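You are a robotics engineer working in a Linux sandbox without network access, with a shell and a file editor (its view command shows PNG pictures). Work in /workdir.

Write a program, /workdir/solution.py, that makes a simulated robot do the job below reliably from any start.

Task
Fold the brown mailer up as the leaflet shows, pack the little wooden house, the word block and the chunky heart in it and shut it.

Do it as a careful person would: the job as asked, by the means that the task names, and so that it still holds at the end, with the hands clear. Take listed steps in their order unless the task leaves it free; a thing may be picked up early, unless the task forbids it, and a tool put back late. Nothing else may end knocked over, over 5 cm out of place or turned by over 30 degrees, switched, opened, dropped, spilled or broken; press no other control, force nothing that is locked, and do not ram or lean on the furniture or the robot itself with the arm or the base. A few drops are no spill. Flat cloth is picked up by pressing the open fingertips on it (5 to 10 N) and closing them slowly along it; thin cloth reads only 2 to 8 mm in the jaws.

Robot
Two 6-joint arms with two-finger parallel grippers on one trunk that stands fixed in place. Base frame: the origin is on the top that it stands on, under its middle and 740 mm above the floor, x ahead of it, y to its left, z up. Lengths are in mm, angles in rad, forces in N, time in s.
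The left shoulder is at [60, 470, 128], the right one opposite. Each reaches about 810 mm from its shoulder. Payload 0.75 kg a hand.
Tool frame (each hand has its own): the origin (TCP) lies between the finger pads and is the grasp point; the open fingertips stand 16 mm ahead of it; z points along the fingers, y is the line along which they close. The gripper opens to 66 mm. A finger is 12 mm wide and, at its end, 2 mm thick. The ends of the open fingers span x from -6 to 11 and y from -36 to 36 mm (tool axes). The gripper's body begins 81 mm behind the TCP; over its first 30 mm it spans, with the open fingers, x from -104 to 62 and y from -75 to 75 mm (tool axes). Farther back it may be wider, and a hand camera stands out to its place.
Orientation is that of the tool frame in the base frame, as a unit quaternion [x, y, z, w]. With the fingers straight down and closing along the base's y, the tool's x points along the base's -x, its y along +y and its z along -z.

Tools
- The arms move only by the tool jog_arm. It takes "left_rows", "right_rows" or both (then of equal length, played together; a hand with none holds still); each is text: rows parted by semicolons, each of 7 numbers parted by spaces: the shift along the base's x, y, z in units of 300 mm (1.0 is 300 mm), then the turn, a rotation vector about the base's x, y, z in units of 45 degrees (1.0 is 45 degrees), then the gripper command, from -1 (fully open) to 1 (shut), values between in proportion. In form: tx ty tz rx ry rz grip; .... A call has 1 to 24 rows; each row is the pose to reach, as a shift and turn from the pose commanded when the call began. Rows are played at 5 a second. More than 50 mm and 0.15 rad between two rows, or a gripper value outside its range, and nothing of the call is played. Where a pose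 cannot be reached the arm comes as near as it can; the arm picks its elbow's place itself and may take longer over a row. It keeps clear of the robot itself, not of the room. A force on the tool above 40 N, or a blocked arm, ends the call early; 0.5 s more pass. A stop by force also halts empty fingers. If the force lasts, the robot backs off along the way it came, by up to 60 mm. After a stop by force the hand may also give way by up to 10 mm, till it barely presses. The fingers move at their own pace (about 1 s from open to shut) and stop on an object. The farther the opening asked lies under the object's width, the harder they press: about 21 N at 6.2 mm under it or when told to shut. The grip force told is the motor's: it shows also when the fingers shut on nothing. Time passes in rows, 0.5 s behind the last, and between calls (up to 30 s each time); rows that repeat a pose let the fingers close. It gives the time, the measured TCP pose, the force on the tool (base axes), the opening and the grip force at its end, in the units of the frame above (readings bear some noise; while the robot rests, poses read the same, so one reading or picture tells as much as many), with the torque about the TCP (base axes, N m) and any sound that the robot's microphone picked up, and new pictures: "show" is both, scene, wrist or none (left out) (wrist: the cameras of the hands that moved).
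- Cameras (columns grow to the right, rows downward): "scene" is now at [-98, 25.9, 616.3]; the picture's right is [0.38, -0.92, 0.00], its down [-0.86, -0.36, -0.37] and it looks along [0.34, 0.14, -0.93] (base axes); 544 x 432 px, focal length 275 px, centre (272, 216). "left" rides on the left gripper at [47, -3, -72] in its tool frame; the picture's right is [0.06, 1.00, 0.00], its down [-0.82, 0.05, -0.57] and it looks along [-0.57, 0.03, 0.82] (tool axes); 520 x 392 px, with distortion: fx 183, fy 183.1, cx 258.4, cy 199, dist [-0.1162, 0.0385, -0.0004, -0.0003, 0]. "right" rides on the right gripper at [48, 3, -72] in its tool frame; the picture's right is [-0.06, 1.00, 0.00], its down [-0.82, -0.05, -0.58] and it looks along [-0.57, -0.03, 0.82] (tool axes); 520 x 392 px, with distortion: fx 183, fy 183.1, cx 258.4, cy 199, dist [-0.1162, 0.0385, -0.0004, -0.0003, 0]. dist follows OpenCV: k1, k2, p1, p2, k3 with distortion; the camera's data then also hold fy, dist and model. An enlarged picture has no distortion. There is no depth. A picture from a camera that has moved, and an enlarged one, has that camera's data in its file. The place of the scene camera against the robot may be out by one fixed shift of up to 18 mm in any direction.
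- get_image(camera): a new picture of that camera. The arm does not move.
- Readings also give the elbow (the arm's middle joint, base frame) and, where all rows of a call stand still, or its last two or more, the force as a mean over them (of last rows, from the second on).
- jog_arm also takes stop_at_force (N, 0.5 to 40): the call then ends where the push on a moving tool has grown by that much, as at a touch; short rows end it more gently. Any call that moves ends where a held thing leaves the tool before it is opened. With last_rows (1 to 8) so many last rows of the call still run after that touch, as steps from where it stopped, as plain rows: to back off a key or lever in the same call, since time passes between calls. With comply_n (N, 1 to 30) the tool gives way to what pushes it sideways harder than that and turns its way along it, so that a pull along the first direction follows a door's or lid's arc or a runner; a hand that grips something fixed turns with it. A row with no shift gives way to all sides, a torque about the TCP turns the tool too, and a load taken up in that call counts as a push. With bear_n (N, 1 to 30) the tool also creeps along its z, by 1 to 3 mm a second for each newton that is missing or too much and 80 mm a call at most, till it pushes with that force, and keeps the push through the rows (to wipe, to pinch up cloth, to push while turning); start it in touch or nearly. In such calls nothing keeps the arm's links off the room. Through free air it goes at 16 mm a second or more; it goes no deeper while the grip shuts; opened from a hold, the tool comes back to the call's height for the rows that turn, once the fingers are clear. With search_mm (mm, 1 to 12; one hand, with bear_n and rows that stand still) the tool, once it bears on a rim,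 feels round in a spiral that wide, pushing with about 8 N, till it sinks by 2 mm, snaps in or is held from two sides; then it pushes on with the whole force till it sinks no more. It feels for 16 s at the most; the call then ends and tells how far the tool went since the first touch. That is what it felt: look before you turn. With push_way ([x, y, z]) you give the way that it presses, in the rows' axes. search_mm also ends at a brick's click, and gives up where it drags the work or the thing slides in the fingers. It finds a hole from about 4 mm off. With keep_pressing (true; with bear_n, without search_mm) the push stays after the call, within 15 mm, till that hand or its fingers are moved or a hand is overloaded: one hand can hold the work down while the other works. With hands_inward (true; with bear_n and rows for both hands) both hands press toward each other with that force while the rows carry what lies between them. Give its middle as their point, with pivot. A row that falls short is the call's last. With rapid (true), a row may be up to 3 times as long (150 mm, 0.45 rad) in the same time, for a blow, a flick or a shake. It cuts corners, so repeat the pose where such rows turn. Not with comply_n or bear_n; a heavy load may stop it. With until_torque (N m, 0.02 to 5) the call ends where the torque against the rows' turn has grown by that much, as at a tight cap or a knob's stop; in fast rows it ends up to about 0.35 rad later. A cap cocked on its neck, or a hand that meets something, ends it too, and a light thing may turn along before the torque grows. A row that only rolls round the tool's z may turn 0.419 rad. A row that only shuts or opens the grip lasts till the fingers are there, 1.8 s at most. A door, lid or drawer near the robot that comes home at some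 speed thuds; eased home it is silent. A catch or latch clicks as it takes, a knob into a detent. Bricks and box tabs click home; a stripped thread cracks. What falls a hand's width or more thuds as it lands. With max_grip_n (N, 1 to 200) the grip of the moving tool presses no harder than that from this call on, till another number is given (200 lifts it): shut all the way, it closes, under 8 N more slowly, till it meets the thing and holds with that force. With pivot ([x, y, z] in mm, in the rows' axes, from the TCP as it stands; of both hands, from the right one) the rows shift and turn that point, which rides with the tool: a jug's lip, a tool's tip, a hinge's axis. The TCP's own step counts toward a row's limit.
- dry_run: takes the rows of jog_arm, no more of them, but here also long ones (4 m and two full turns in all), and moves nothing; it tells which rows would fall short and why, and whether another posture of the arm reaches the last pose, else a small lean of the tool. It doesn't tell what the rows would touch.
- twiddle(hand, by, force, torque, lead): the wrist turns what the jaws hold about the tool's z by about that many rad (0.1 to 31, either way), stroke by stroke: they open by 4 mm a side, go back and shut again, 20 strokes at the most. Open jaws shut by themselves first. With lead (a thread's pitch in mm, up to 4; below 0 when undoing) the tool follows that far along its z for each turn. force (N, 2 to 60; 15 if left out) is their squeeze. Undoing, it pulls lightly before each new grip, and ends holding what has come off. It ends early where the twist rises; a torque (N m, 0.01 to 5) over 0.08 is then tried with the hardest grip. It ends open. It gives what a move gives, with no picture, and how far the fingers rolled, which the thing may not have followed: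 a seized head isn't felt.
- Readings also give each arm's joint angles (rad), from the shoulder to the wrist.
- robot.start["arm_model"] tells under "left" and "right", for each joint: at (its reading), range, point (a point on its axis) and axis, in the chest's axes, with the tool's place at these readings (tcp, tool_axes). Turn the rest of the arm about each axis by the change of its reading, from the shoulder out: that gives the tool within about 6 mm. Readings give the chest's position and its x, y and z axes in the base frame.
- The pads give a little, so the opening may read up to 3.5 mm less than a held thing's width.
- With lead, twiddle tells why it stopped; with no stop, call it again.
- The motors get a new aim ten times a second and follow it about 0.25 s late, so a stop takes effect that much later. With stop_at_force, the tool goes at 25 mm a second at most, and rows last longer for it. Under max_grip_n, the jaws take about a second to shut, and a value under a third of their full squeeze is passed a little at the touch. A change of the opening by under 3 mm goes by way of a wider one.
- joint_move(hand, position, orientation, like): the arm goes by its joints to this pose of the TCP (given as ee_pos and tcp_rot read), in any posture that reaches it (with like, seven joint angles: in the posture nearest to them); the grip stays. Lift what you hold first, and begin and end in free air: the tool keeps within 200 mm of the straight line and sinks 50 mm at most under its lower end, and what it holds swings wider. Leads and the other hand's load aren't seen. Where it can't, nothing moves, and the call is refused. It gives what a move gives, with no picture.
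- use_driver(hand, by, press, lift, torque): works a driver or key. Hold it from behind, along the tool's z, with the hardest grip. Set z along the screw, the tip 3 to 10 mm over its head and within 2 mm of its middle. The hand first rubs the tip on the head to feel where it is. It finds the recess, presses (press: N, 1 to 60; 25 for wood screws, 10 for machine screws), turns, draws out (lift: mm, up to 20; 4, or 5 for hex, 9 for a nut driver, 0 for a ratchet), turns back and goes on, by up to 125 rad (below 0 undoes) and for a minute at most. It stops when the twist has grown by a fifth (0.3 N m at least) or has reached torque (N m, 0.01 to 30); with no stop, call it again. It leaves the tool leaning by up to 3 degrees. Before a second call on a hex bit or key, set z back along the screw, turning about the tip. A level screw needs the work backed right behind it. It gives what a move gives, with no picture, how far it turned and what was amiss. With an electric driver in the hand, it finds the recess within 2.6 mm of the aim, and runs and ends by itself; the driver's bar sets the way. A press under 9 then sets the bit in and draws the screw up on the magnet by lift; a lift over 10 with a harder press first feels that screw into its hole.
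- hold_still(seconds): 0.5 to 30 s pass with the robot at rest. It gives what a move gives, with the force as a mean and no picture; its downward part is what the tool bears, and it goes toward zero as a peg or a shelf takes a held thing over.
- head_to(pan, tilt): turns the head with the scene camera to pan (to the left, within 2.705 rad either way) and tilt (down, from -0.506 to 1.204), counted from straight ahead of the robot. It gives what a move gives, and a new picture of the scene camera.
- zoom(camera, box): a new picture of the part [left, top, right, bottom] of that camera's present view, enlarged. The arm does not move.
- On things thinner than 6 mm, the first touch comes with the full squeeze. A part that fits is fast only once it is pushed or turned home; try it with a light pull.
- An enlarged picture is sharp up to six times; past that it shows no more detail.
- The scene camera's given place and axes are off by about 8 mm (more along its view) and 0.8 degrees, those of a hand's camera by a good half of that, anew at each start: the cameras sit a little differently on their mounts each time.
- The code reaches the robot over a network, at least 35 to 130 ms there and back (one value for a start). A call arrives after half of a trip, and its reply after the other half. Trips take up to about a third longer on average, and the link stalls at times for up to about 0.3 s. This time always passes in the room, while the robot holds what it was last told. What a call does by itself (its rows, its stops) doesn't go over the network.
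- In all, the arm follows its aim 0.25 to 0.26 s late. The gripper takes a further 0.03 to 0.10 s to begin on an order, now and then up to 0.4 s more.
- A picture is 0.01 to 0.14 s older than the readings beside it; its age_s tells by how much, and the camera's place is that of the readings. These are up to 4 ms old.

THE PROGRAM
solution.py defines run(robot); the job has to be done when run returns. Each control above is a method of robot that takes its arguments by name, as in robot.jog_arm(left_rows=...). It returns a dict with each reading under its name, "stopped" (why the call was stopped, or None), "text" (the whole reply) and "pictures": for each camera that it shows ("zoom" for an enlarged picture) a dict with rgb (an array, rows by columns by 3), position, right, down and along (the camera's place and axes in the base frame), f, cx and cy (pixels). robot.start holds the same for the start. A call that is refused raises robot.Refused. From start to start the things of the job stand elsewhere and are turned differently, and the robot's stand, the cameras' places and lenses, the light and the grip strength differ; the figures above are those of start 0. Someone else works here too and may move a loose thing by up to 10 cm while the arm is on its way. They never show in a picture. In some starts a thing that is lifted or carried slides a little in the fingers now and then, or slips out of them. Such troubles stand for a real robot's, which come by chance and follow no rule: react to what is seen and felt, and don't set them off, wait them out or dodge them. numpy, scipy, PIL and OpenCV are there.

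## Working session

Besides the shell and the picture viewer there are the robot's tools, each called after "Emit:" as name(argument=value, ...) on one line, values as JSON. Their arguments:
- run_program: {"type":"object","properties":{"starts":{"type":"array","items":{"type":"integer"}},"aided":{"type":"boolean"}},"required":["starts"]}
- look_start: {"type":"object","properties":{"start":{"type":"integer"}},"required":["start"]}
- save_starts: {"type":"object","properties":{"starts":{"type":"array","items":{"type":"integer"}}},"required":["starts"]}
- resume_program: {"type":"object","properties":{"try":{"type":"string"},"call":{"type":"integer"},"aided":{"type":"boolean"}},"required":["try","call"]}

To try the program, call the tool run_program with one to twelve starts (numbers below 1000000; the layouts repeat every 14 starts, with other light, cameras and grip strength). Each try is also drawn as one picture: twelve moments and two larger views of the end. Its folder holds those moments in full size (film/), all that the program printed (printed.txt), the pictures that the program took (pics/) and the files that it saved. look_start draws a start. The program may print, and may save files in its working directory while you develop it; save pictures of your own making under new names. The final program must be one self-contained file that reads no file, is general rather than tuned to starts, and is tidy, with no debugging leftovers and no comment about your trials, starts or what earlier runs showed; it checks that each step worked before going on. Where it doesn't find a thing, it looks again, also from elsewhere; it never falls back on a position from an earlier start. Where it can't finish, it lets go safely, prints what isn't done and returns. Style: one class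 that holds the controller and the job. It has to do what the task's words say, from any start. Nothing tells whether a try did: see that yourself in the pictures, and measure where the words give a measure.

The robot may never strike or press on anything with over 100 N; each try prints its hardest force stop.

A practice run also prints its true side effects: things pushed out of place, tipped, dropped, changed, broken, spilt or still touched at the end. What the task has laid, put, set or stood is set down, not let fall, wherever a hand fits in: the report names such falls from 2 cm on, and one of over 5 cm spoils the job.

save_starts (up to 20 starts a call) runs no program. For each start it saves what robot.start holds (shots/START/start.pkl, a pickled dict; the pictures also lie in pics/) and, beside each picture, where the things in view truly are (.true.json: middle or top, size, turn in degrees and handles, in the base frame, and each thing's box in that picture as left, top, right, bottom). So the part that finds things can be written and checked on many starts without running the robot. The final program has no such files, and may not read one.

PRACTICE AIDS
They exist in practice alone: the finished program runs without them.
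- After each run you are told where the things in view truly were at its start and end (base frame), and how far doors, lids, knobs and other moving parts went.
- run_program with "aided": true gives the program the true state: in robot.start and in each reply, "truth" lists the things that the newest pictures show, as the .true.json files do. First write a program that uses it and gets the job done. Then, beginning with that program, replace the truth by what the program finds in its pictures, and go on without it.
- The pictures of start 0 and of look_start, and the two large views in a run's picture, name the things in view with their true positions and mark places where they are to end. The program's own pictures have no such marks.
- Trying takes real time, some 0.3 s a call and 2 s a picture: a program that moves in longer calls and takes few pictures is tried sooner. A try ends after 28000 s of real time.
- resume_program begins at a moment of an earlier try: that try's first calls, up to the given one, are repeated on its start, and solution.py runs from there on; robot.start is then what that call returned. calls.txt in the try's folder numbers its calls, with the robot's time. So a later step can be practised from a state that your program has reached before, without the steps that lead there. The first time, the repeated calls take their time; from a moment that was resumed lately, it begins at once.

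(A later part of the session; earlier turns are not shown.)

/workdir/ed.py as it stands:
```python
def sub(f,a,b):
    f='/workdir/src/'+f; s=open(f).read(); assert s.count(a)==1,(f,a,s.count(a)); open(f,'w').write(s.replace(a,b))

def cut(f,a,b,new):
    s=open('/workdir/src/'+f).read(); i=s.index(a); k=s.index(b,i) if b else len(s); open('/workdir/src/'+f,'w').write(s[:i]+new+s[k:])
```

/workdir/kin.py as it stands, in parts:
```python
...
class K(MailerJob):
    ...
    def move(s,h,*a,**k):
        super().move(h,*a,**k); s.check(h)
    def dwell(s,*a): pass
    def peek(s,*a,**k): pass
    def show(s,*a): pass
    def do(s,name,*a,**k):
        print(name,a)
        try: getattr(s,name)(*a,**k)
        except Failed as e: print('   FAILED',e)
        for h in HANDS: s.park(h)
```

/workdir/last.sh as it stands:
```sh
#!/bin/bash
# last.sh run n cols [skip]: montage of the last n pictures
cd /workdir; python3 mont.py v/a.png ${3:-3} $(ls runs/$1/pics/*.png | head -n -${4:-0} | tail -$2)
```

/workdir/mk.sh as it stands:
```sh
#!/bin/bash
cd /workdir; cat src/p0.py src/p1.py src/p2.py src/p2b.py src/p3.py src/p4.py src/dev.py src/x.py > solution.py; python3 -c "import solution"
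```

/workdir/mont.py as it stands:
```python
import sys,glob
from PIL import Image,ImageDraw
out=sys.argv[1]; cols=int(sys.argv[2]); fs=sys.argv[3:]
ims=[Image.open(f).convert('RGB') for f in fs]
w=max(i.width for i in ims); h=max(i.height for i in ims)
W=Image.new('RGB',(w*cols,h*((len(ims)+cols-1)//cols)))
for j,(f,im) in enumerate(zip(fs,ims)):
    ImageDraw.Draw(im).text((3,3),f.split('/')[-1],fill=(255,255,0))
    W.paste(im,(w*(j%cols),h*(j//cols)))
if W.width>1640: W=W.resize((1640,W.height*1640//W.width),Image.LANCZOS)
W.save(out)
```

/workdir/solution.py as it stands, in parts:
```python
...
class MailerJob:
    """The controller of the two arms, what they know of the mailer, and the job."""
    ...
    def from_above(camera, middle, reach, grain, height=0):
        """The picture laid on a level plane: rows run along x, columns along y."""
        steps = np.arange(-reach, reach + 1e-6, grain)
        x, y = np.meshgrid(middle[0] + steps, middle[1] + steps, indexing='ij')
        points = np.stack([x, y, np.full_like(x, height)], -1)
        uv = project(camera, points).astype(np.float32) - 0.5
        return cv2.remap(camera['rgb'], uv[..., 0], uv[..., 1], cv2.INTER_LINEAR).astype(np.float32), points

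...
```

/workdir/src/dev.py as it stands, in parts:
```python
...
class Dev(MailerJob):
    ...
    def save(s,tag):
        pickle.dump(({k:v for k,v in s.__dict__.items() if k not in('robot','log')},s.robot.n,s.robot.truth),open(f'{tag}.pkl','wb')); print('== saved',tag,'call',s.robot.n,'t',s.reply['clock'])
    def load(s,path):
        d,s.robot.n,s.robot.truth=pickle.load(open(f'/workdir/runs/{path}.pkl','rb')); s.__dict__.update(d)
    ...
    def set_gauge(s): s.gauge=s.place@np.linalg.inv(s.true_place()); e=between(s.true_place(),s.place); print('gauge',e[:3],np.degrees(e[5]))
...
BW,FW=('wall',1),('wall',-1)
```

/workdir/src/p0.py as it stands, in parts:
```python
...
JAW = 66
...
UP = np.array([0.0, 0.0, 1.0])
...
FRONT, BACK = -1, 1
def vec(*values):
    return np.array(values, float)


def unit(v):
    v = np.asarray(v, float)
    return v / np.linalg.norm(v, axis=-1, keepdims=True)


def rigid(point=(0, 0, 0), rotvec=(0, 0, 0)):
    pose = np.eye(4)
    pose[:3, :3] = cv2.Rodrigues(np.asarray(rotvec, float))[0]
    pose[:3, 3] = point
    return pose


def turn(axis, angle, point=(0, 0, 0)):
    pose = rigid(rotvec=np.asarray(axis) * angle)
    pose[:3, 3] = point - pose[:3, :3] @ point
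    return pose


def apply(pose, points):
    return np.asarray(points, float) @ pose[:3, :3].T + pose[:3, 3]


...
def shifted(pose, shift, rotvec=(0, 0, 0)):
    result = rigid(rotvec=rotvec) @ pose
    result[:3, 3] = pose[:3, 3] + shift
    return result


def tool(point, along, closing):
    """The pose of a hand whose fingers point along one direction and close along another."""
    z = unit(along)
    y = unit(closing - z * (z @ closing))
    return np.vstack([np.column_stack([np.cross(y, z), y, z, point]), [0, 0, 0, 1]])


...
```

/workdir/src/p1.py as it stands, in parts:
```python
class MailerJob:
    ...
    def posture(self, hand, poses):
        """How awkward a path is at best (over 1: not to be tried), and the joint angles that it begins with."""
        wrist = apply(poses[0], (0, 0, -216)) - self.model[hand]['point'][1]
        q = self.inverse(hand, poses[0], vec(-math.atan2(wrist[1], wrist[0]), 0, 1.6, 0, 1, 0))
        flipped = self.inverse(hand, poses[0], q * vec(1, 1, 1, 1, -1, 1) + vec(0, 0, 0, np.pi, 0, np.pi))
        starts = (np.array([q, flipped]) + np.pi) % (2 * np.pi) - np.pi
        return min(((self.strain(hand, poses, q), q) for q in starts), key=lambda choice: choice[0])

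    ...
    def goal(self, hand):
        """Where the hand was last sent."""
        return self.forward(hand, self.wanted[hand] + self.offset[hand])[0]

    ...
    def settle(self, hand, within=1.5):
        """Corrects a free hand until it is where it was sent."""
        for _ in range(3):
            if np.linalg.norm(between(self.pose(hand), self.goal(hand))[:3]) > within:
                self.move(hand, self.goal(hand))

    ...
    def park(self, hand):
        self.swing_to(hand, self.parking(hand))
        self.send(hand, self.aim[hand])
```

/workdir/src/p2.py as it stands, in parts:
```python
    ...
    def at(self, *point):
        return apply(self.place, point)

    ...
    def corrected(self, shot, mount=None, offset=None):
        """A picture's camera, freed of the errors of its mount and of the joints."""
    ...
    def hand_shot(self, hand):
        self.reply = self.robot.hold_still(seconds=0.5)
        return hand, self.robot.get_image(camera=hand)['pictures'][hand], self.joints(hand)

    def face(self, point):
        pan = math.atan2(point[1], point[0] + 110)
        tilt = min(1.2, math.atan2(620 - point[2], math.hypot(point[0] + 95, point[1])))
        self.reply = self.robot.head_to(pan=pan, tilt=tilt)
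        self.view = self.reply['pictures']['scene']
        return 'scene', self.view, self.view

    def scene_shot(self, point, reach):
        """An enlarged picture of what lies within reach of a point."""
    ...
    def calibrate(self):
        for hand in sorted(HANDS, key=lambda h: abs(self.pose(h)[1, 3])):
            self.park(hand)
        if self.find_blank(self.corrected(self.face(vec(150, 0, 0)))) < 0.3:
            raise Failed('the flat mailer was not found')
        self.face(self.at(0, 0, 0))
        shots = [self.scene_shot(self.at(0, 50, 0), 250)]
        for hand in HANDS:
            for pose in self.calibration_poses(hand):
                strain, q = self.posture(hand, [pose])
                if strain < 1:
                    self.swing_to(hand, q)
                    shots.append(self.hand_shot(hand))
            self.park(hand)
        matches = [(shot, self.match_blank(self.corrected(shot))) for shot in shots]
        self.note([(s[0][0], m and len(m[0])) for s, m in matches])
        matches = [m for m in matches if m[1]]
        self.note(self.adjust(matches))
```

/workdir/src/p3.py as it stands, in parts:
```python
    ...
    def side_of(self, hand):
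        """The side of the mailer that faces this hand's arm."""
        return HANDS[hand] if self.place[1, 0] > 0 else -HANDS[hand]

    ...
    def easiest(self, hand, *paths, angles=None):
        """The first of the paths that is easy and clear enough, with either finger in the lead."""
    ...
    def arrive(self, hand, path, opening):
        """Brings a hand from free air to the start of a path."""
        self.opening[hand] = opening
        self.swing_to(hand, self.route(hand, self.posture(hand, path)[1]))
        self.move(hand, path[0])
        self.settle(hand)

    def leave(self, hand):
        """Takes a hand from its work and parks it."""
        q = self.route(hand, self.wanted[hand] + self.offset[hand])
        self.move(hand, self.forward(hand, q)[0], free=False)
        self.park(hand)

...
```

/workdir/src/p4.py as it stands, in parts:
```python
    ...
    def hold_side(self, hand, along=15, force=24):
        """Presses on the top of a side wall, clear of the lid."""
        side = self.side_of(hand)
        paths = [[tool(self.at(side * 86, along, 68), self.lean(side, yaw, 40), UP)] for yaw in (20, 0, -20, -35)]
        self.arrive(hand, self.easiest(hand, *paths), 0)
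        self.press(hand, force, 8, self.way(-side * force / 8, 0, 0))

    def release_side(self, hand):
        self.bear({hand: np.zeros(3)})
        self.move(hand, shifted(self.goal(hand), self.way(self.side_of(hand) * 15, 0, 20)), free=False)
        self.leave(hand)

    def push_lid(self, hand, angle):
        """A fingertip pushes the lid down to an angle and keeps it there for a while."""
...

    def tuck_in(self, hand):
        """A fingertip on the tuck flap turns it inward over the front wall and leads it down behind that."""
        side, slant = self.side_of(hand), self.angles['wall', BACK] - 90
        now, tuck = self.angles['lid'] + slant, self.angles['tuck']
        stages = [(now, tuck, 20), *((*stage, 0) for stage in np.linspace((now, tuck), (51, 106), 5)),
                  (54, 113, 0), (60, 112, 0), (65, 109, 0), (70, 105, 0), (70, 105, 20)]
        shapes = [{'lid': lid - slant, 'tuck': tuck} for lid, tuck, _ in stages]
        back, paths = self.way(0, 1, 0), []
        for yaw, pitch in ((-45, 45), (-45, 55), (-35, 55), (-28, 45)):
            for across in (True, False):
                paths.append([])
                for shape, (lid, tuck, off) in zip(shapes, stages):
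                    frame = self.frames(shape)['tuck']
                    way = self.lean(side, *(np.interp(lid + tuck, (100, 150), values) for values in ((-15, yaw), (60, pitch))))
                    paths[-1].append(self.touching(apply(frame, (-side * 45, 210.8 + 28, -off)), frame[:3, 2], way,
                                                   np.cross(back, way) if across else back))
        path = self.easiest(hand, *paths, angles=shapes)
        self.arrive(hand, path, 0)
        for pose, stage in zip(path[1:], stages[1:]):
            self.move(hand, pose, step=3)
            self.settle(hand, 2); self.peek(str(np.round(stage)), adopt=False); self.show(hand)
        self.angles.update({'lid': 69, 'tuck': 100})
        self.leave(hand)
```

View /workdir/v/a.png

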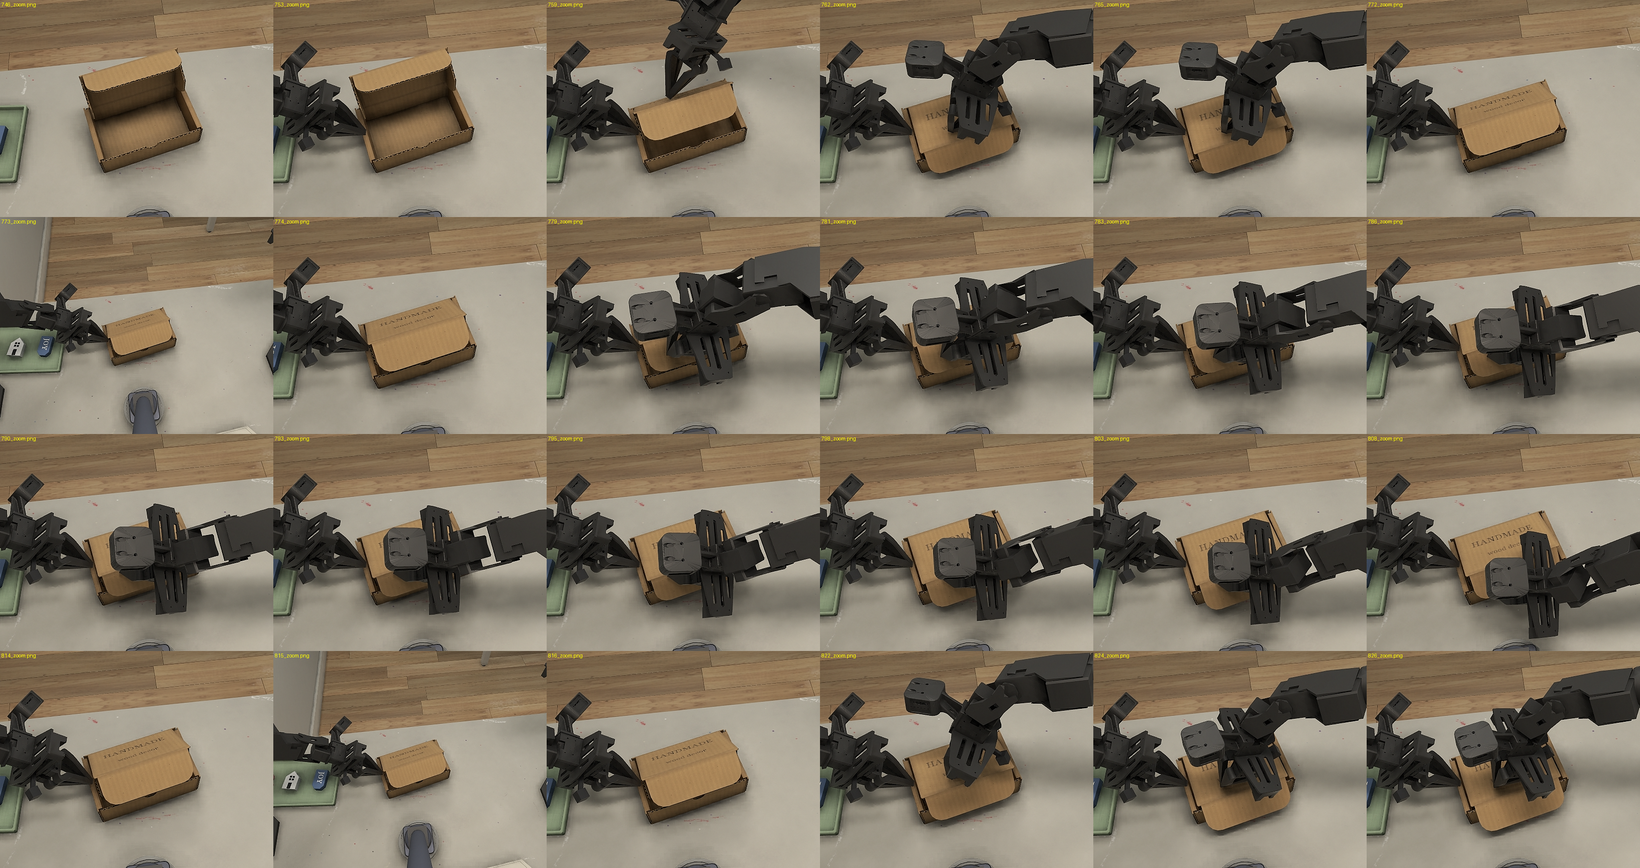

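```bash
cd /workdir
cat > e_.py <<'E'
from ed import sub,cut
cut('p4.py','    def tuck_in',None,'''    def tuck_in(self, hand):
        """One finger brings the lid down, while the other turns the tuck flap in behind the front wall."""
        side, slant = self.side_of(hand), self.angles['wall', BACK] - 90
        lid, tuck = self.angles['lid'] + slant, self.angles['tuck']
        stages = [*((a, tuck, 32, 44) for a in np.linspace(lid, max(lid, 34), 4)), (38, 85, 34, 45), (42, 100, 35, 45),
                  (47, 113, 35, 45), (54, 114, 35, 45), (61, 112, 35, 45), (68, 108, 30, 45), (74, 102, 21, 45), (80, 92, 11, 45)]
        shapes = [{'lid': lid - slant, 'tuck': tuck} for lid, tuck, _, _ in stages]
        pairs = [(apply(frames['tuck'], (-side * 35, 210.8 + ahead, 0)), apply(frames['lid'], (-side * 35, 210.8 - behind, 0)))
                 for frames, (_, _, ahead, behind) in zip(map(self.frames, shapes), stages)]
        openings = [min(JAW, np.linalg.norm(front - rear)) for front, rear in pairs]
        paths = []
        for leans in ((40, 20), (50, 35), (30, 5), (55, 50)):
            path = []
            for (front, rear), lean in zip(pairs, np.radians(np.linspace(*leans, len(pairs)))):
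                way = unit(np.cross(self.way(1, 0, 0), front - rear)) * math.cos(lean) - self.way(side, 0, 0) * math.sin(lean)
                path.append(tool((front + rear) / 2 - way * 5 * math.tan(lean), way, front - rear))
            paths.append([path[0] @ rigid((0, 0, -40))] + path)
        path = self.easiest(hand, *paths, angles=shapes[:1] + shapes)
        self.arrive(hand, path, JAW)
        for pose, opening, stage in zip(path[1:], openings, stages):
            self.move(hand, pose, step=4, openings=[opening])
            self.settle(hand, 2); self.peek(str(np.round(stage)), adopt=False); self.show(hand)
        self.move(hand, shifted(self.goal(hand), UP * 30), free=False, openings=[JAW])
        self.angles.update({'lid': 80, 'tuck': 97})
        self.leave(hand)
''')
E
python3 e_.py && cat > src/x.py <<'E'

def experiment(j):
    j.load('052_start2/wing2'); self=j; j.only=('lid','tuck','BW','w+','w-')
    j.hold_side('left',10); j.peek('held',adopt=False)
    j.tuck_in('right'); j.peek('tucked',adopt=False); j.save('tucked')
    j.push_lid('right',90); j.release_side('left'); j.peek('shut',adopt=False); j.dwell(20); j.peek('shut',adopt=False)
E
./mk.sh && cat > t.py <<'E'
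from kin import *
base=dict(FW=89,BW=91,epb=88,emb=88,epf=88,emf=88,op=90,om=90,tp=90,tm=90,ip=90,im=90,wp=95,wm=95,tuck=66)
for x,y,yaw in ((215,-40,-90),(202,-7,-77),(200,-60,-95),(230,-30,-100)):
    j=K(x,y,yaw,**base); j.hold_side('left',5); j.do('tuck_in','right'); print(j.goal('right').round(2))
E
python3 t.py
```

```text
    easiest left 0.2/41 *0.2/41
tuck_in ('right',)
    easiest right *0.3/17 9.0/13
[[  -0.9   -0.4    0.   270. ]
 [  -0.4    0.9    0.  -370. ]
 [  -0.     0.    -1.   200. ]
 [   0.     0.     0.     1. ]]
    easiest left 0.3/41 *0.3/41
tuck_in ('right',)
    easiest right *0.3/17 0.4/13
[[  -0.9   -0.4    0.   270. ]
 [  -0.4    0.9    0.  -370. ]
 [  -0.     0.    -1.   200. ]
 [   0.     0.     0.     1. ]]
    easiest left 0.2/41 *0.2/41
tuck_in ('right',)
    easiest right *0.3/17 9.0/13
[[  -0.9   -0.4    0.   270. ]
 [  -0.4    0.9    0.  -370. ]
 [  -0.     0.    -1.   200. ]
 [   0.     0.     0.     1. ]]
    easiest left 0.2/41 *0.2/41
tuck_in ('right',)
    easiest right *0.2/17 9.0/13
[[  -0.9   -0.4    0.   270. ]
 [  -0.4    0.9    0.  -370. ]
 [  -0.     0.    -1.   200. ]
 [   0.     0.     0.     1. ]]
```

Emit:
resume_program(try="052_start2", call=666, aided=true)

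```text
start 2: the program ran to its end; ended at 1932 s after 75 calls; force stops 0; side effects: none; picture: runs/053_start2/film.png
truly, at the start (base frame, mm): brown mailer middle [222.0, -42.0, 2.0], turned 91.0 degrees; little wooden house middle [217.0, 343.0, 13.0], turned -102.0 degrees; brown mailer inside top [218.0, -42.0, 3.0], turned 91.0 degrees; word block middle [209.0, 264.0, 13.0], turned 169.0 degrees; chunky heart middle [225.0, 424.0, 13.0], turned -178.0 degrees; brown mailer front wall middle [303.0, -41.0, 2.0], turned to 0.0 degrees (shut 90.0, open 0.0); brown mailer right front ear middle [300.0, 70.0, 2.0], turned to -0.0 degrees (shut 90.0, open 0.0); brown mailer right outer wall middle [221.0, 78.0, 2.0], turned to -0.0 degrees (shut 90.0, open 0.0); brown mailer right wall top middle [220.0, 110.0, 2.0], turned to 0.0 degrees (shut 90.0, open 0.0); brown mailer right inner wall middle [220.0, 141.0, 2.0], turned to 0.0 degrees (shut 90.0, open 0.0); brown mailer left front ear middle [303.0, -151.0, 2.0], turned to -0.0 degrees (shut 90.0, open 0.0); brown mailer back wall middle [141.0, -43.0, 2.0], turned to -0.0 degrees (shut 90.0, open 0.0); brown mailer right back ear middle [141.0, 68.0, 2.0], turned to 0.0 degrees (shut 90.0, open 0.0); brown mailer left outer wall middle [224.0, -161.0, 2.0], turned to -0.0 degrees (shut 90.0, open 0.0); brown mailer left wall top middle [224.0, -193.0, 2.0], turned to 0.0 degrees (shut 90.0, open 0.0); brown mailer left back ear middle [144.0, -153.0, 2.0], turned to 0.0 degrees (shut 90.0, open 0.0)
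truly, at the end (base frame, mm): brown mailer middle [198.0, -7.0, 2.0], turned -79.0 degrees; little wooden house middle [217.0, 343.0, 13.0], turned -102.0 degrees; brown mailer inside top [202.0, -7.0, 3.0], turned -79.0 degrees; word block middle [209.0, 263.0, 13.0], turned 169.0 degrees; chunky heart middle [225.0, 423.0, 13.0], turned -178.0 degrees; order tray middle [217.0, 343.0, 8.0], turned 174.0 degrees; brown mailer right wall top middle [215.0, -93.0, 58.0], turned to 94.4 degrees (shut 90.0, open 0.0); brown mailer right outer wall middle [216.0, -97.0, 30.0], turned to 89.5 degrees (shut 90.0, open 0.0); brown mailer right front ear middle [186.0, -99.0, 29.0], turned to 89.4 degrees (shut 90.0, open 0.0); brown mailer right inner wall middle [214.0, -90.0, 30.0], turned to 84.9 degrees (shut 90.0, open 0.0); brown mailer right lid wing middle [213.0, -84.0, 37.0], turned to 93.8 degrees (shut 90.0, open 0.0); brown mailer left wall top middle [180.0, 79.0, 58.0], turned to 95.0 degrees (shut 90.0, open 0.0); brown mailer left back ear middle [209.0, 84.0, 28.0], turned to 89.5 degrees (shut 90.0, open 0.0); brown mailer left outer wall middle [180.0, 82.0, 30.0], turned to 89.5 degrees (shut 90.0, open 0.0); brown mailer left lid wing middle [182.0, 70.0, 37.0], turned to 90.5 degrees (shut 90.0, open 0.0); brown mailer left inner wall middle [181.0, 75.0, 30.0], turned to 84.2 degrees (shut 90.0, open 0.0)
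truly, parts that move: brown mailer front wall turns from 90 (shut) to 0 (open) degrees: 0 at the start, 0 to 89.6 on the way, 89 at the end; brown mailer right front ear turns from 90 (shut) to 0 (open) degrees: -0 at the start, -0 to 89.5 on the way, 89.4 at the end; brown mailer right outer wall turns from 90 (shut) to 0 (open) degrees: -0 at the start, -0 to 89.9 on the way, 89.5 at the end; brown mailer right wall top turns from 90 (shut) to 0 (open) degrees: 0 at the start, 0 to 95.1 on the way, 94.4 at the end; brown mailer right inner wall turns from 90 (shut) to 0 (open) degrees: 0 at the start, 0 to 85.4 on the way, 84.9 at the end; brown mailer left front ear turns from 90 (shut) to 0 (open) degrees: -0 at the start, -0 to 90.1 on the way, 89.4 at the end; brown mailer back wall turns from 90 (shut) to 0 (open) degrees: -0 at the start, -0 to 91.4 on the way, 91.3 at the end; brown mailer right back ear turns from 90 (shut) to 0 (open) degrees: 0 at the start, 0 to 0 on the way, 0 at the end
44.]: moved [-1.9 -1.5] -1.3 tilt2 TRUE BW=91 lid=33 tuck=74 w+=94 w-=90
    r tip [-32.8  -6.8 125. ] err [0.3 1.2 0.4] F [-5.5  7.6  1.3] w 66.1 q [ 60  22  88  46  65 -53]
#693 [38 85 34 45]: moved [-1.9 -1.5] -1.3 tilt2 TRUE BW=91 lid=38 tuck=89 w+=94 w-=90
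    r tip [-34.5 -11.6 115.6] err [-1.2  0.1  0.6] F [ 4.7 -4.   1.7] w 61.4 q [ 64  18  92  38  56 -54]
#695 [ 42 100  35  45]: moved [-1.9 -1.5] -1.3 tilt1 TRUE BW=91 lid=43 tuck=102 w+=94 w-=90
    r tip [-33.6 -14.5 105.7] err [-0.2 -1.5 -1.1] F [-5.1  3.5  2.7] w 54.2 q [ 68  16  96  29  47 -50]
#699 [ 47 113  35  45]: moved [-2.2 -1.4] -1.1 tilt1 TRUE BW=91 lid=47 tuck=116 w+=94 w-=90
    r tip [-34.  -14.5  98.6] err [-0.4 -0.7 -0.5] F [-3.2 -0.   2. ] w 47.0 q [ 72  14 100  17  39 -43]
#701 [ 54 114  35  45]: moved [-2.1 -1.1] -1.0 TRUE BW=91 lid=51 tuck=118 w+=94 w-=90
    r tip [-33.9 -16.5  91.3] err [-0.   1.4  0.6] F [-5.5  1.7  2.6] w 47.0 q [ 76  13 102   5  34 -34]
#704 [ 61 112  35  45]: moved [-2.1 -1.1] -1.0 TRUE BW=91 lid=58 tuck=113 w+=94 w-=90
    r tip [-33.4 -21.8  82.5] err [0.6 0.1 0.3] F [ 1.5 -3.   1.7] w 50.4 q [ 80  13 104  -9  31 -23]
#706 [ 68 108  30  45]: moved [-2.1 -1.1] -1.0 TRUE BW=91 lid=65 tuck=112 w+=94 w-=90
    r tip [-34.8 -23.2  76. ] err [-0.6  1.7  0.2] F [ 5.  -2.1  3.2] w 50.7 q [ 81  14 103 -12  33 -19]
#710 [ 74 102  21  45]: moved [-2.3 -1.1] -1.1 TRUE BW=91 lid=71 tuck=106 w+=94 w-=90
    r tip [-35.2 -26.1  73.2] err [-0.9  1.   0.7] F [ 4.6 -0.7  3.1] w 49.3 q [ 79  16 100  -3  38 -26]
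#712 [80 92 11 45]: moved [-2.3 -1.1] -1.1 TRUE BW=91 lid=79 tuck=99 w+=94 w-=90
    r tip [-33.8 -29.3  69. ] err [ 0.6 -0.4 -0.4] F [ 3.7 -1.8  1.4] w 48.4 q [ 77  18  96   5  44 -32]
#718 tucked: moved [-2.6 -1. ] -1.0 tilt2 TRUE BW=91 lid=78 tuck=99 w+=94 w-=90
== saved tucked call 718 t 1860.6
    easiest right 0.3/46 *0.2/52
#723 half: moved [-2.8 -1.1] -1.2 tilt1 TRUE BW=91 lid=81 tuck=97 w+=94 w-=90
    r tip [-29.9 -29.9  76.2] err [0.1 1.1 2.9] F [-0.7  1.   3.7] w 0.0 q [ 73  15 103  21  38 -30]
#725 down: moved [-3.1 -0.9] -1.0 tilt1 TRUE BW=91 lid=89 tuck=91 w+=94 w-=90
    r tip [-30.6 -32.6  65. ] err [-0.6 -0.4  2.5] F [-0.2 -0.8  5.1] w 0.0 q [ 73  16 103  22  36 -46]
#727 down: moved [-3.6 -0.8] -1.0 tilt1 TRUE BW=91 lid=90 tuck=90 w+=94 w-=90
    r tip [-30.3 -32.8  63.1] err [-0.3 -0.5  0.6] F [-0.2  0.6  3.2] w 0.0 q [ 73  16 103  22  36 -46]
#739 shut: moved [-3.7 -0.5] -1.0 TRUE w+=94 w-=90
#741 shut: moved [-3.7 -0.5] -1.0 TRUE w+=94 w-=90
```

```bash
cd /workdir && grep -n "heard" runs/053_start2/replies.txt; python3 - <<'E'
import json,glob
for f in sorted(glob.glob('runs/053_start2/pics/*.true.json'))[-2:]:
    print(f,[(t['name'][13:],t.get('now')) for t in json.load(open(f))['things']])
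E
ls runs/053_start2 runs/053_start2/pics | tail -30; ./last.sh 053_start2 12 4
```

```text
769_zoom.json
769_zoom.png
774_zoom.json
774_zoom.png
777_zoom.json
777_zoom.png
781_zoom.json
781_zoom.png
783_zoom.json
783_zoom.png
786_zoom.json
786_zoom.png
788_zoom.json
788_zoom.png
792_zoom.json
792_zoom.png
794_zoom.json
794_zoom.png
800_zoom.json
800_zoom.png
805_zoom.json
805_zoom.png
807_zoom.json
807_zoom.png
809_zoom.json
809_zoom.png
821_zoom.json
821_zoom.png
824_zoom.json
824_zoom.png
```

View /workdir/v/a.png

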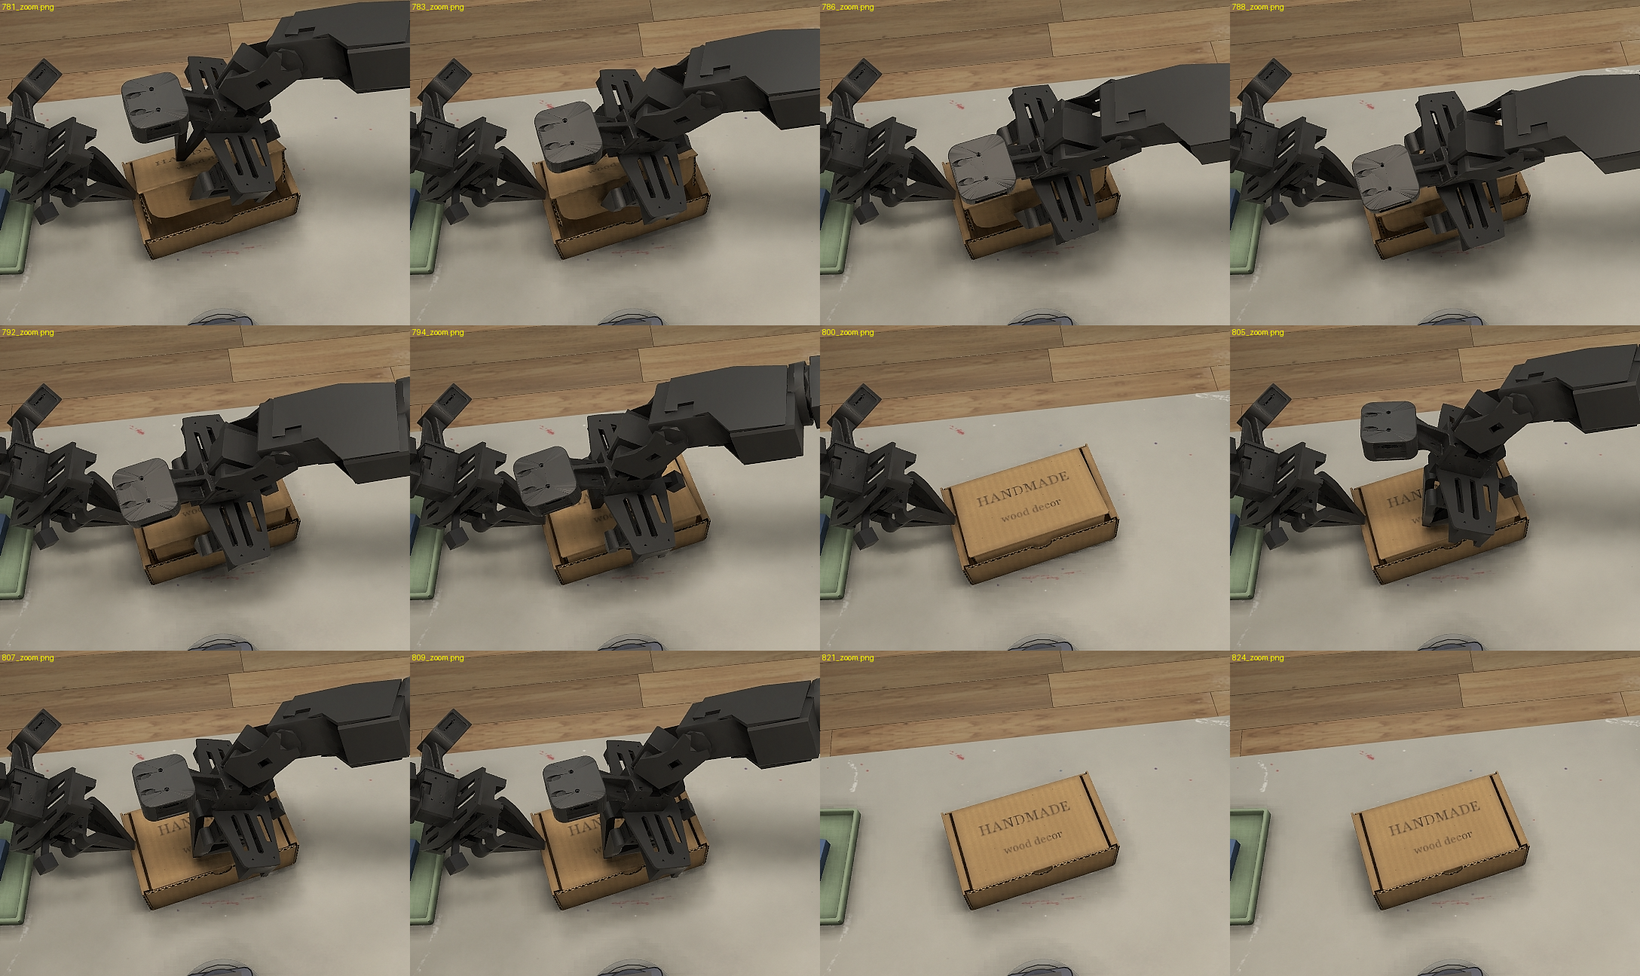

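View /workdir/runs/053_start2/film.png

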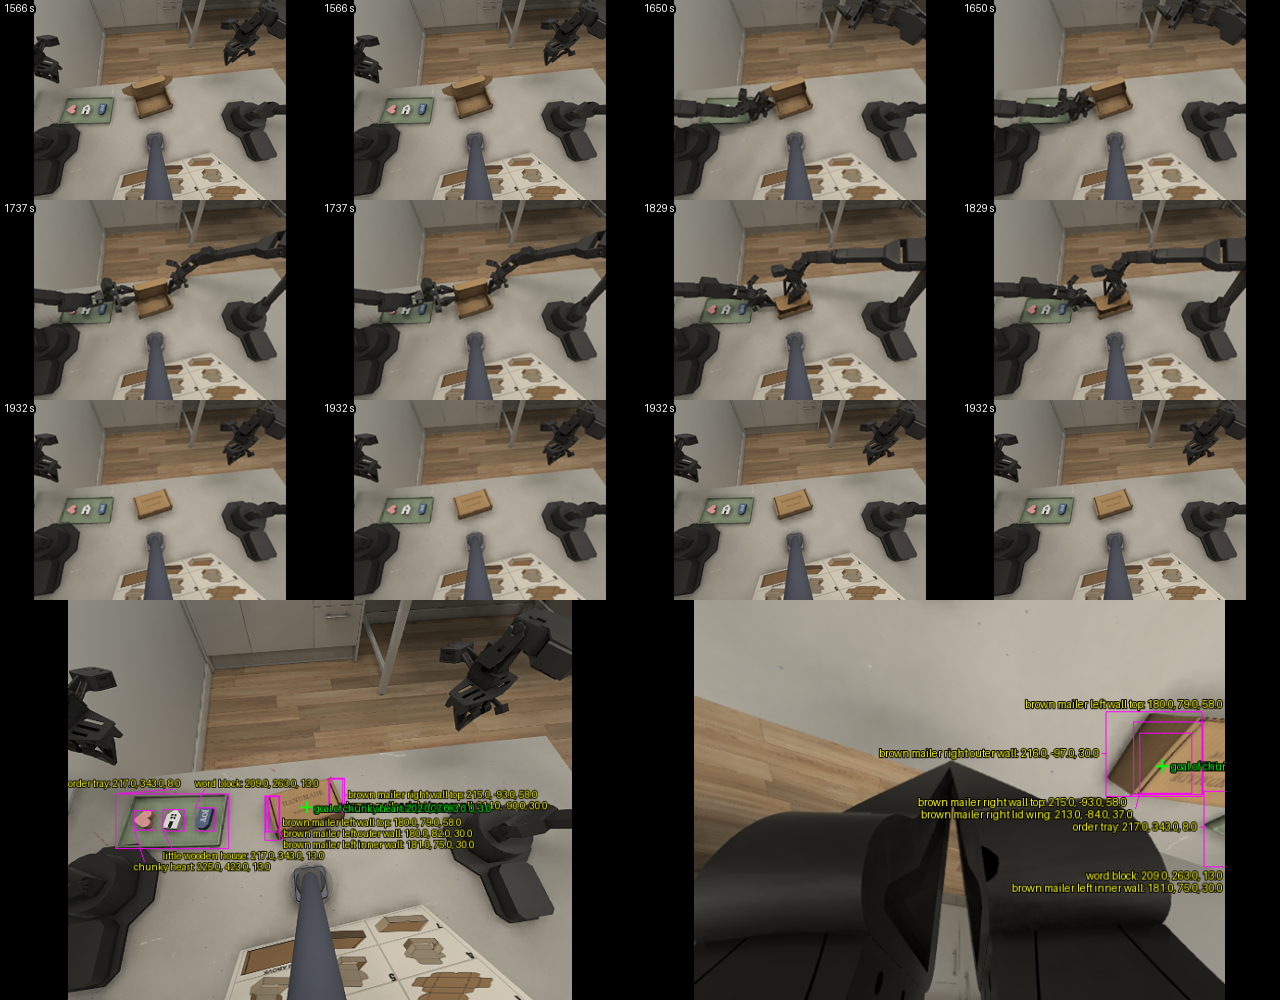

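```bash
cd /workdir
cp -r src src_bak_053; python3 - <<'E'
import json,pickle,numpy as np,cv2
import solution as S
tiles=[]
for i in range(14):
    st=pickle.load(open(f'shots/{i}/start.pkl','rb'))
    T={}
    import glob
    for f in glob.glob(f'shots/{i}/pics/*.true.json'):
        for t in json.load(open(f))['things']: T[t['name']]=t
    m=T['brown mailer']; P=S.rigid((*m['centre'][:2],0),S.UP*np.radians(m['yaw']))
    print(i,np.round(m['centre'][:2]),m['yaw'],{k[:9]:(np.round(t.get('centre',t.get('top'))).astype(int).tolist(),t.get('yaw')) for k,t in T.items() if not k.startswith('brown')})
    if i==0: print([ (k,t) for k,t in T.items() if not k.startswith('brown')])
    cam=st['pictures']['scene']
    rgb,_=S.MailerJob.from_above(cam,(180,0),560,3,0)
    tiles.append(cv2.putText(np.ascontiguousarray(rgb[::-1,::-1].astype(np.uint8)),str(i),(5,20),0,0.7,(255,255,0),2))
tiles.append(tiles[0]*0)
im=np.vstack([np.hstack(tiles[k:k+5]) for k in (0,5,10)]); cv2.imwrite('v/a.png',im[...,::-1])
E
```

```text
0 [147. -43.] 81.0 {'little wo': ([105, 301, 13], 0.0), 'word bloc': ([185, 310, 13], -89.0), 'chunky he': ([25, 293, 13], -76.0), 'order tra': ([105, 301, 8], -84.0)}
[('little wooden house', {'name': 'little wooden house', 'centre': [105.0, 301.0, 13.0], 'size': [38.0, 56.0, 16.0], 'yaw': 0.0, 'tilt': 0, 'foot_top_z': [5.0, 21.0]}), ('word block', {'name': 'word block', 'centre': [185.0, 310.0, 13.0], 'size': [60.0, 34.0, 16.0], 'yaw': -89.0, 'tilt': 0, 'foot_top_z': [5.0, 21.0]}), ('chunky heart', {'name': 'chunky heart', 'centre': [25.0, 293.0, 13.0], 'size': [50.0, 45.0, 16.0], 'yaw': -76.0, 'tilt': 0, 'foot_top_z': [5.0, 21.0]}), ('order tray', {'name': 'order tray', 'centre': [105.0, 301.0, 8.0], 'size': [150.0, 260.0, 16.0], 'yaw': -84.0, 'tilt': 0, 'foot_top_z':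 [0.0, 16.0]})]
1 [ 250. -113.] 86.0 {'little wo': ([217, 333, 13], -3.0), 'word bloc': ([297, 337, 13], -92.0), 'chunky he': ([136, 329, 13], -79.0), 'order tra': ([217, 333, 8], -87.0)}
2 [222. -42.] 91.0 {'little wo': ([217, 343, 13], -102.0), 'word bloc': ([209, 264, 13], 169.0), 'chunky he': ([225, 424, 13], -178.0)}
3 [ 168. -125.] 101.0 {'little wo': ([112, 300, 13], 159.0), 'word bloc': ([35, 320, 13], 70.0), 'chunky he': ([190, 280, 13], 83.0), 'order tra': ([112, 300, 8], 75.0)}
4 [210. -47.] 83.0 {'little wo': ([73, 295, 13], -14.0), 'word bloc': ([153, 283, 13], -103.0), 'chunky he': ([-7, 306, 13], -90.0), 'order tra': ([73, 295, 8], -98.0)}
5 [194. -11.] 60.0 {'little wo': ([215, 310, 13], 179.0), 'word bloc': ([135, 303, 13], 90.0), 'chunky he': ([296, 317, 13], 103.0), 'order tra': ([215, 310, 8], 95.0)}
6 [215. -33.] 95.0 {'little wo': ([74, 311, 13], 174.0), 'word bloc': ([-6, 311, 13], 85.0), 'chunky he': ([154, 312, 13], 98.0), 'order tra': ([74, 311, 8], 90.0)}
7 [ 132. -144.] 78.0 {'little wo': ([83, 265, 13], -164.0), 'word bloc': ([8, 236, 13], 107.0), 'chunky he': ([158, 296, 13], 120.0), 'order tra': ([83, 265, 8], 112.0)}
8 [158. -74.] 67.0 {'little wo': ([119, 256, 13], 173.0), 'word bloc': ([39, 258, 13], 84.0), 'chunky he': ([200, 254, 13], 97.0), 'order tra': ([119, 256, 8], 89.0)}
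9 [185. -36.] 124.0 {'little wo': ([125, 251, 13], 166.0), 'word bloc': ([46, 263, 13], 77.0), 'chunky he': ([205, 240, 13], 90.0)}
10 [109. 121.] -86.0 {'little wo': ([258, -273, 13], 176.0), 'word bloc': ([178, -276, 13], 87.0), 'chunky he': ([338, -269, 13], 100.0), 'mailer le': ([497, 102, 133], -86.0)}
11 [ 200. -116.] 66.0 {'little wo': ([86, 214, 13], 12.0), 'word bloc': ([162, 239, 13], -77.0), 'chunky he': ([9, 188, 13], -64.0)}
12 [171. -74.] 107.0 {'little wo': ([74, 235, 13], -173.0), 'word bloc': ([-4, 217, 13], 98.0), 'chunky he': ([153, 253, 13], 111.0)}
13 [145. -62.] 108.0 {'little wo': ([99, 255, 13], 143.0), 'word bloc': ([30, 297, 13], 54.0), 'chunky he': ([168, 213, 13], 67.0)}
```

View /workdir/v/a.png

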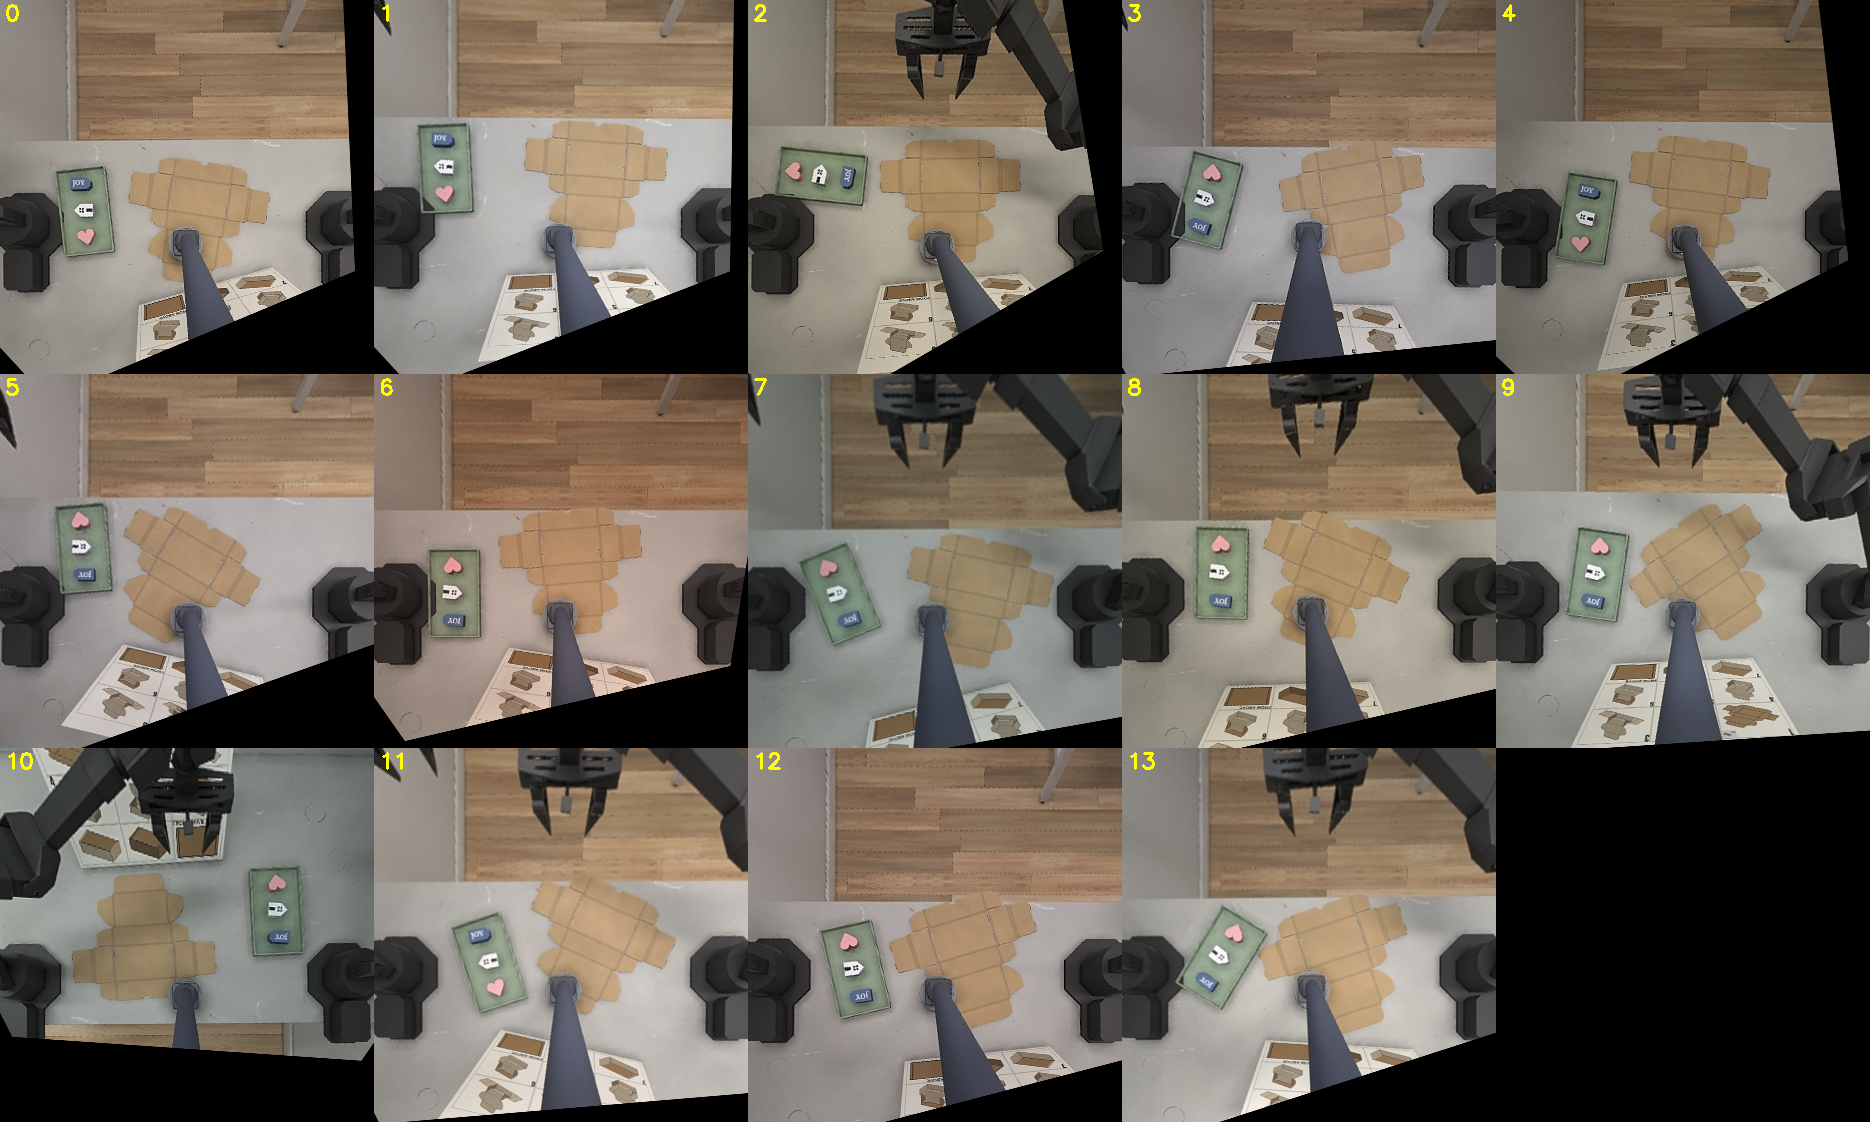

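```bash
cd /workdir && cat > e_.py <<'E'
from ed import sub,cut
sub('p2.py','''        self.face(self.at(0, 0, 0))
''','')
E
python3 e_.py && cat > src/x.py <<'E'

def experiment(j):
    j.calibrate(); j.peek('cal',adopt=False); j.set_gauge()
    cams={'wide':j.corrected(j.face(vec(150,0,0)))}
    j.corrected(j.scene_shot(vec(150,0,0),600))
    T=j.robot.truth; things={k:T[k] for k in ('little wooden house','word block','chunky heart')}
    mid=vec(*things['little wooden house']['centre']); hand='left' if mid[1]>0 else 'right'
    cams['tray']=j.corrected(j.scene_shot(mid,150))
    for k,t in things.items():
        p=vec(*t['centre']); paths=[]
        for a in ((0,180) if k[0]=='l' else (90,270)):
            c=rigid(rotvec=UP*np.radians(t['yaw']+a))[:3,0]
            g=tool(p,-UP,c)@turn(vec(0,1,0),np.radians(20))
            paths.append([g@rigid((0,0,-80)),g@rigid((0,0,-25))])
        r=[j.posture(hand,p) for p in paths]; i=int(np.argmin([x[0] for x in r])); path=paths[i]
        print(k,[round(x[0],2) for x in r],np.degrees(r[i][1]).round())
        try:
            j.arrive(hand,path,JAW); cams[k]=j.corrected(j.hand_shot(hand)); j.move(hand,path[1]); j.show(hand); print(j.reply[hand+'_elbow']); j.move(hand,path[0])
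            j.leave(hand)
        except Failed as e: print('FAIL',e); j.park(hand)
    j.corrected(j.scene_shot(mid,150))
    print('moved',{k:(vec(*T[k]['centre'])-t['centre']).tolist() for k,t in things.items()})
    pickle.dump((cams,things,{k:T[k] for k in things},j.place,j.gauge,T.get('order tray')),open('things.pkl','wb'))
E
./mk.sh
```

```text
(no output)
```

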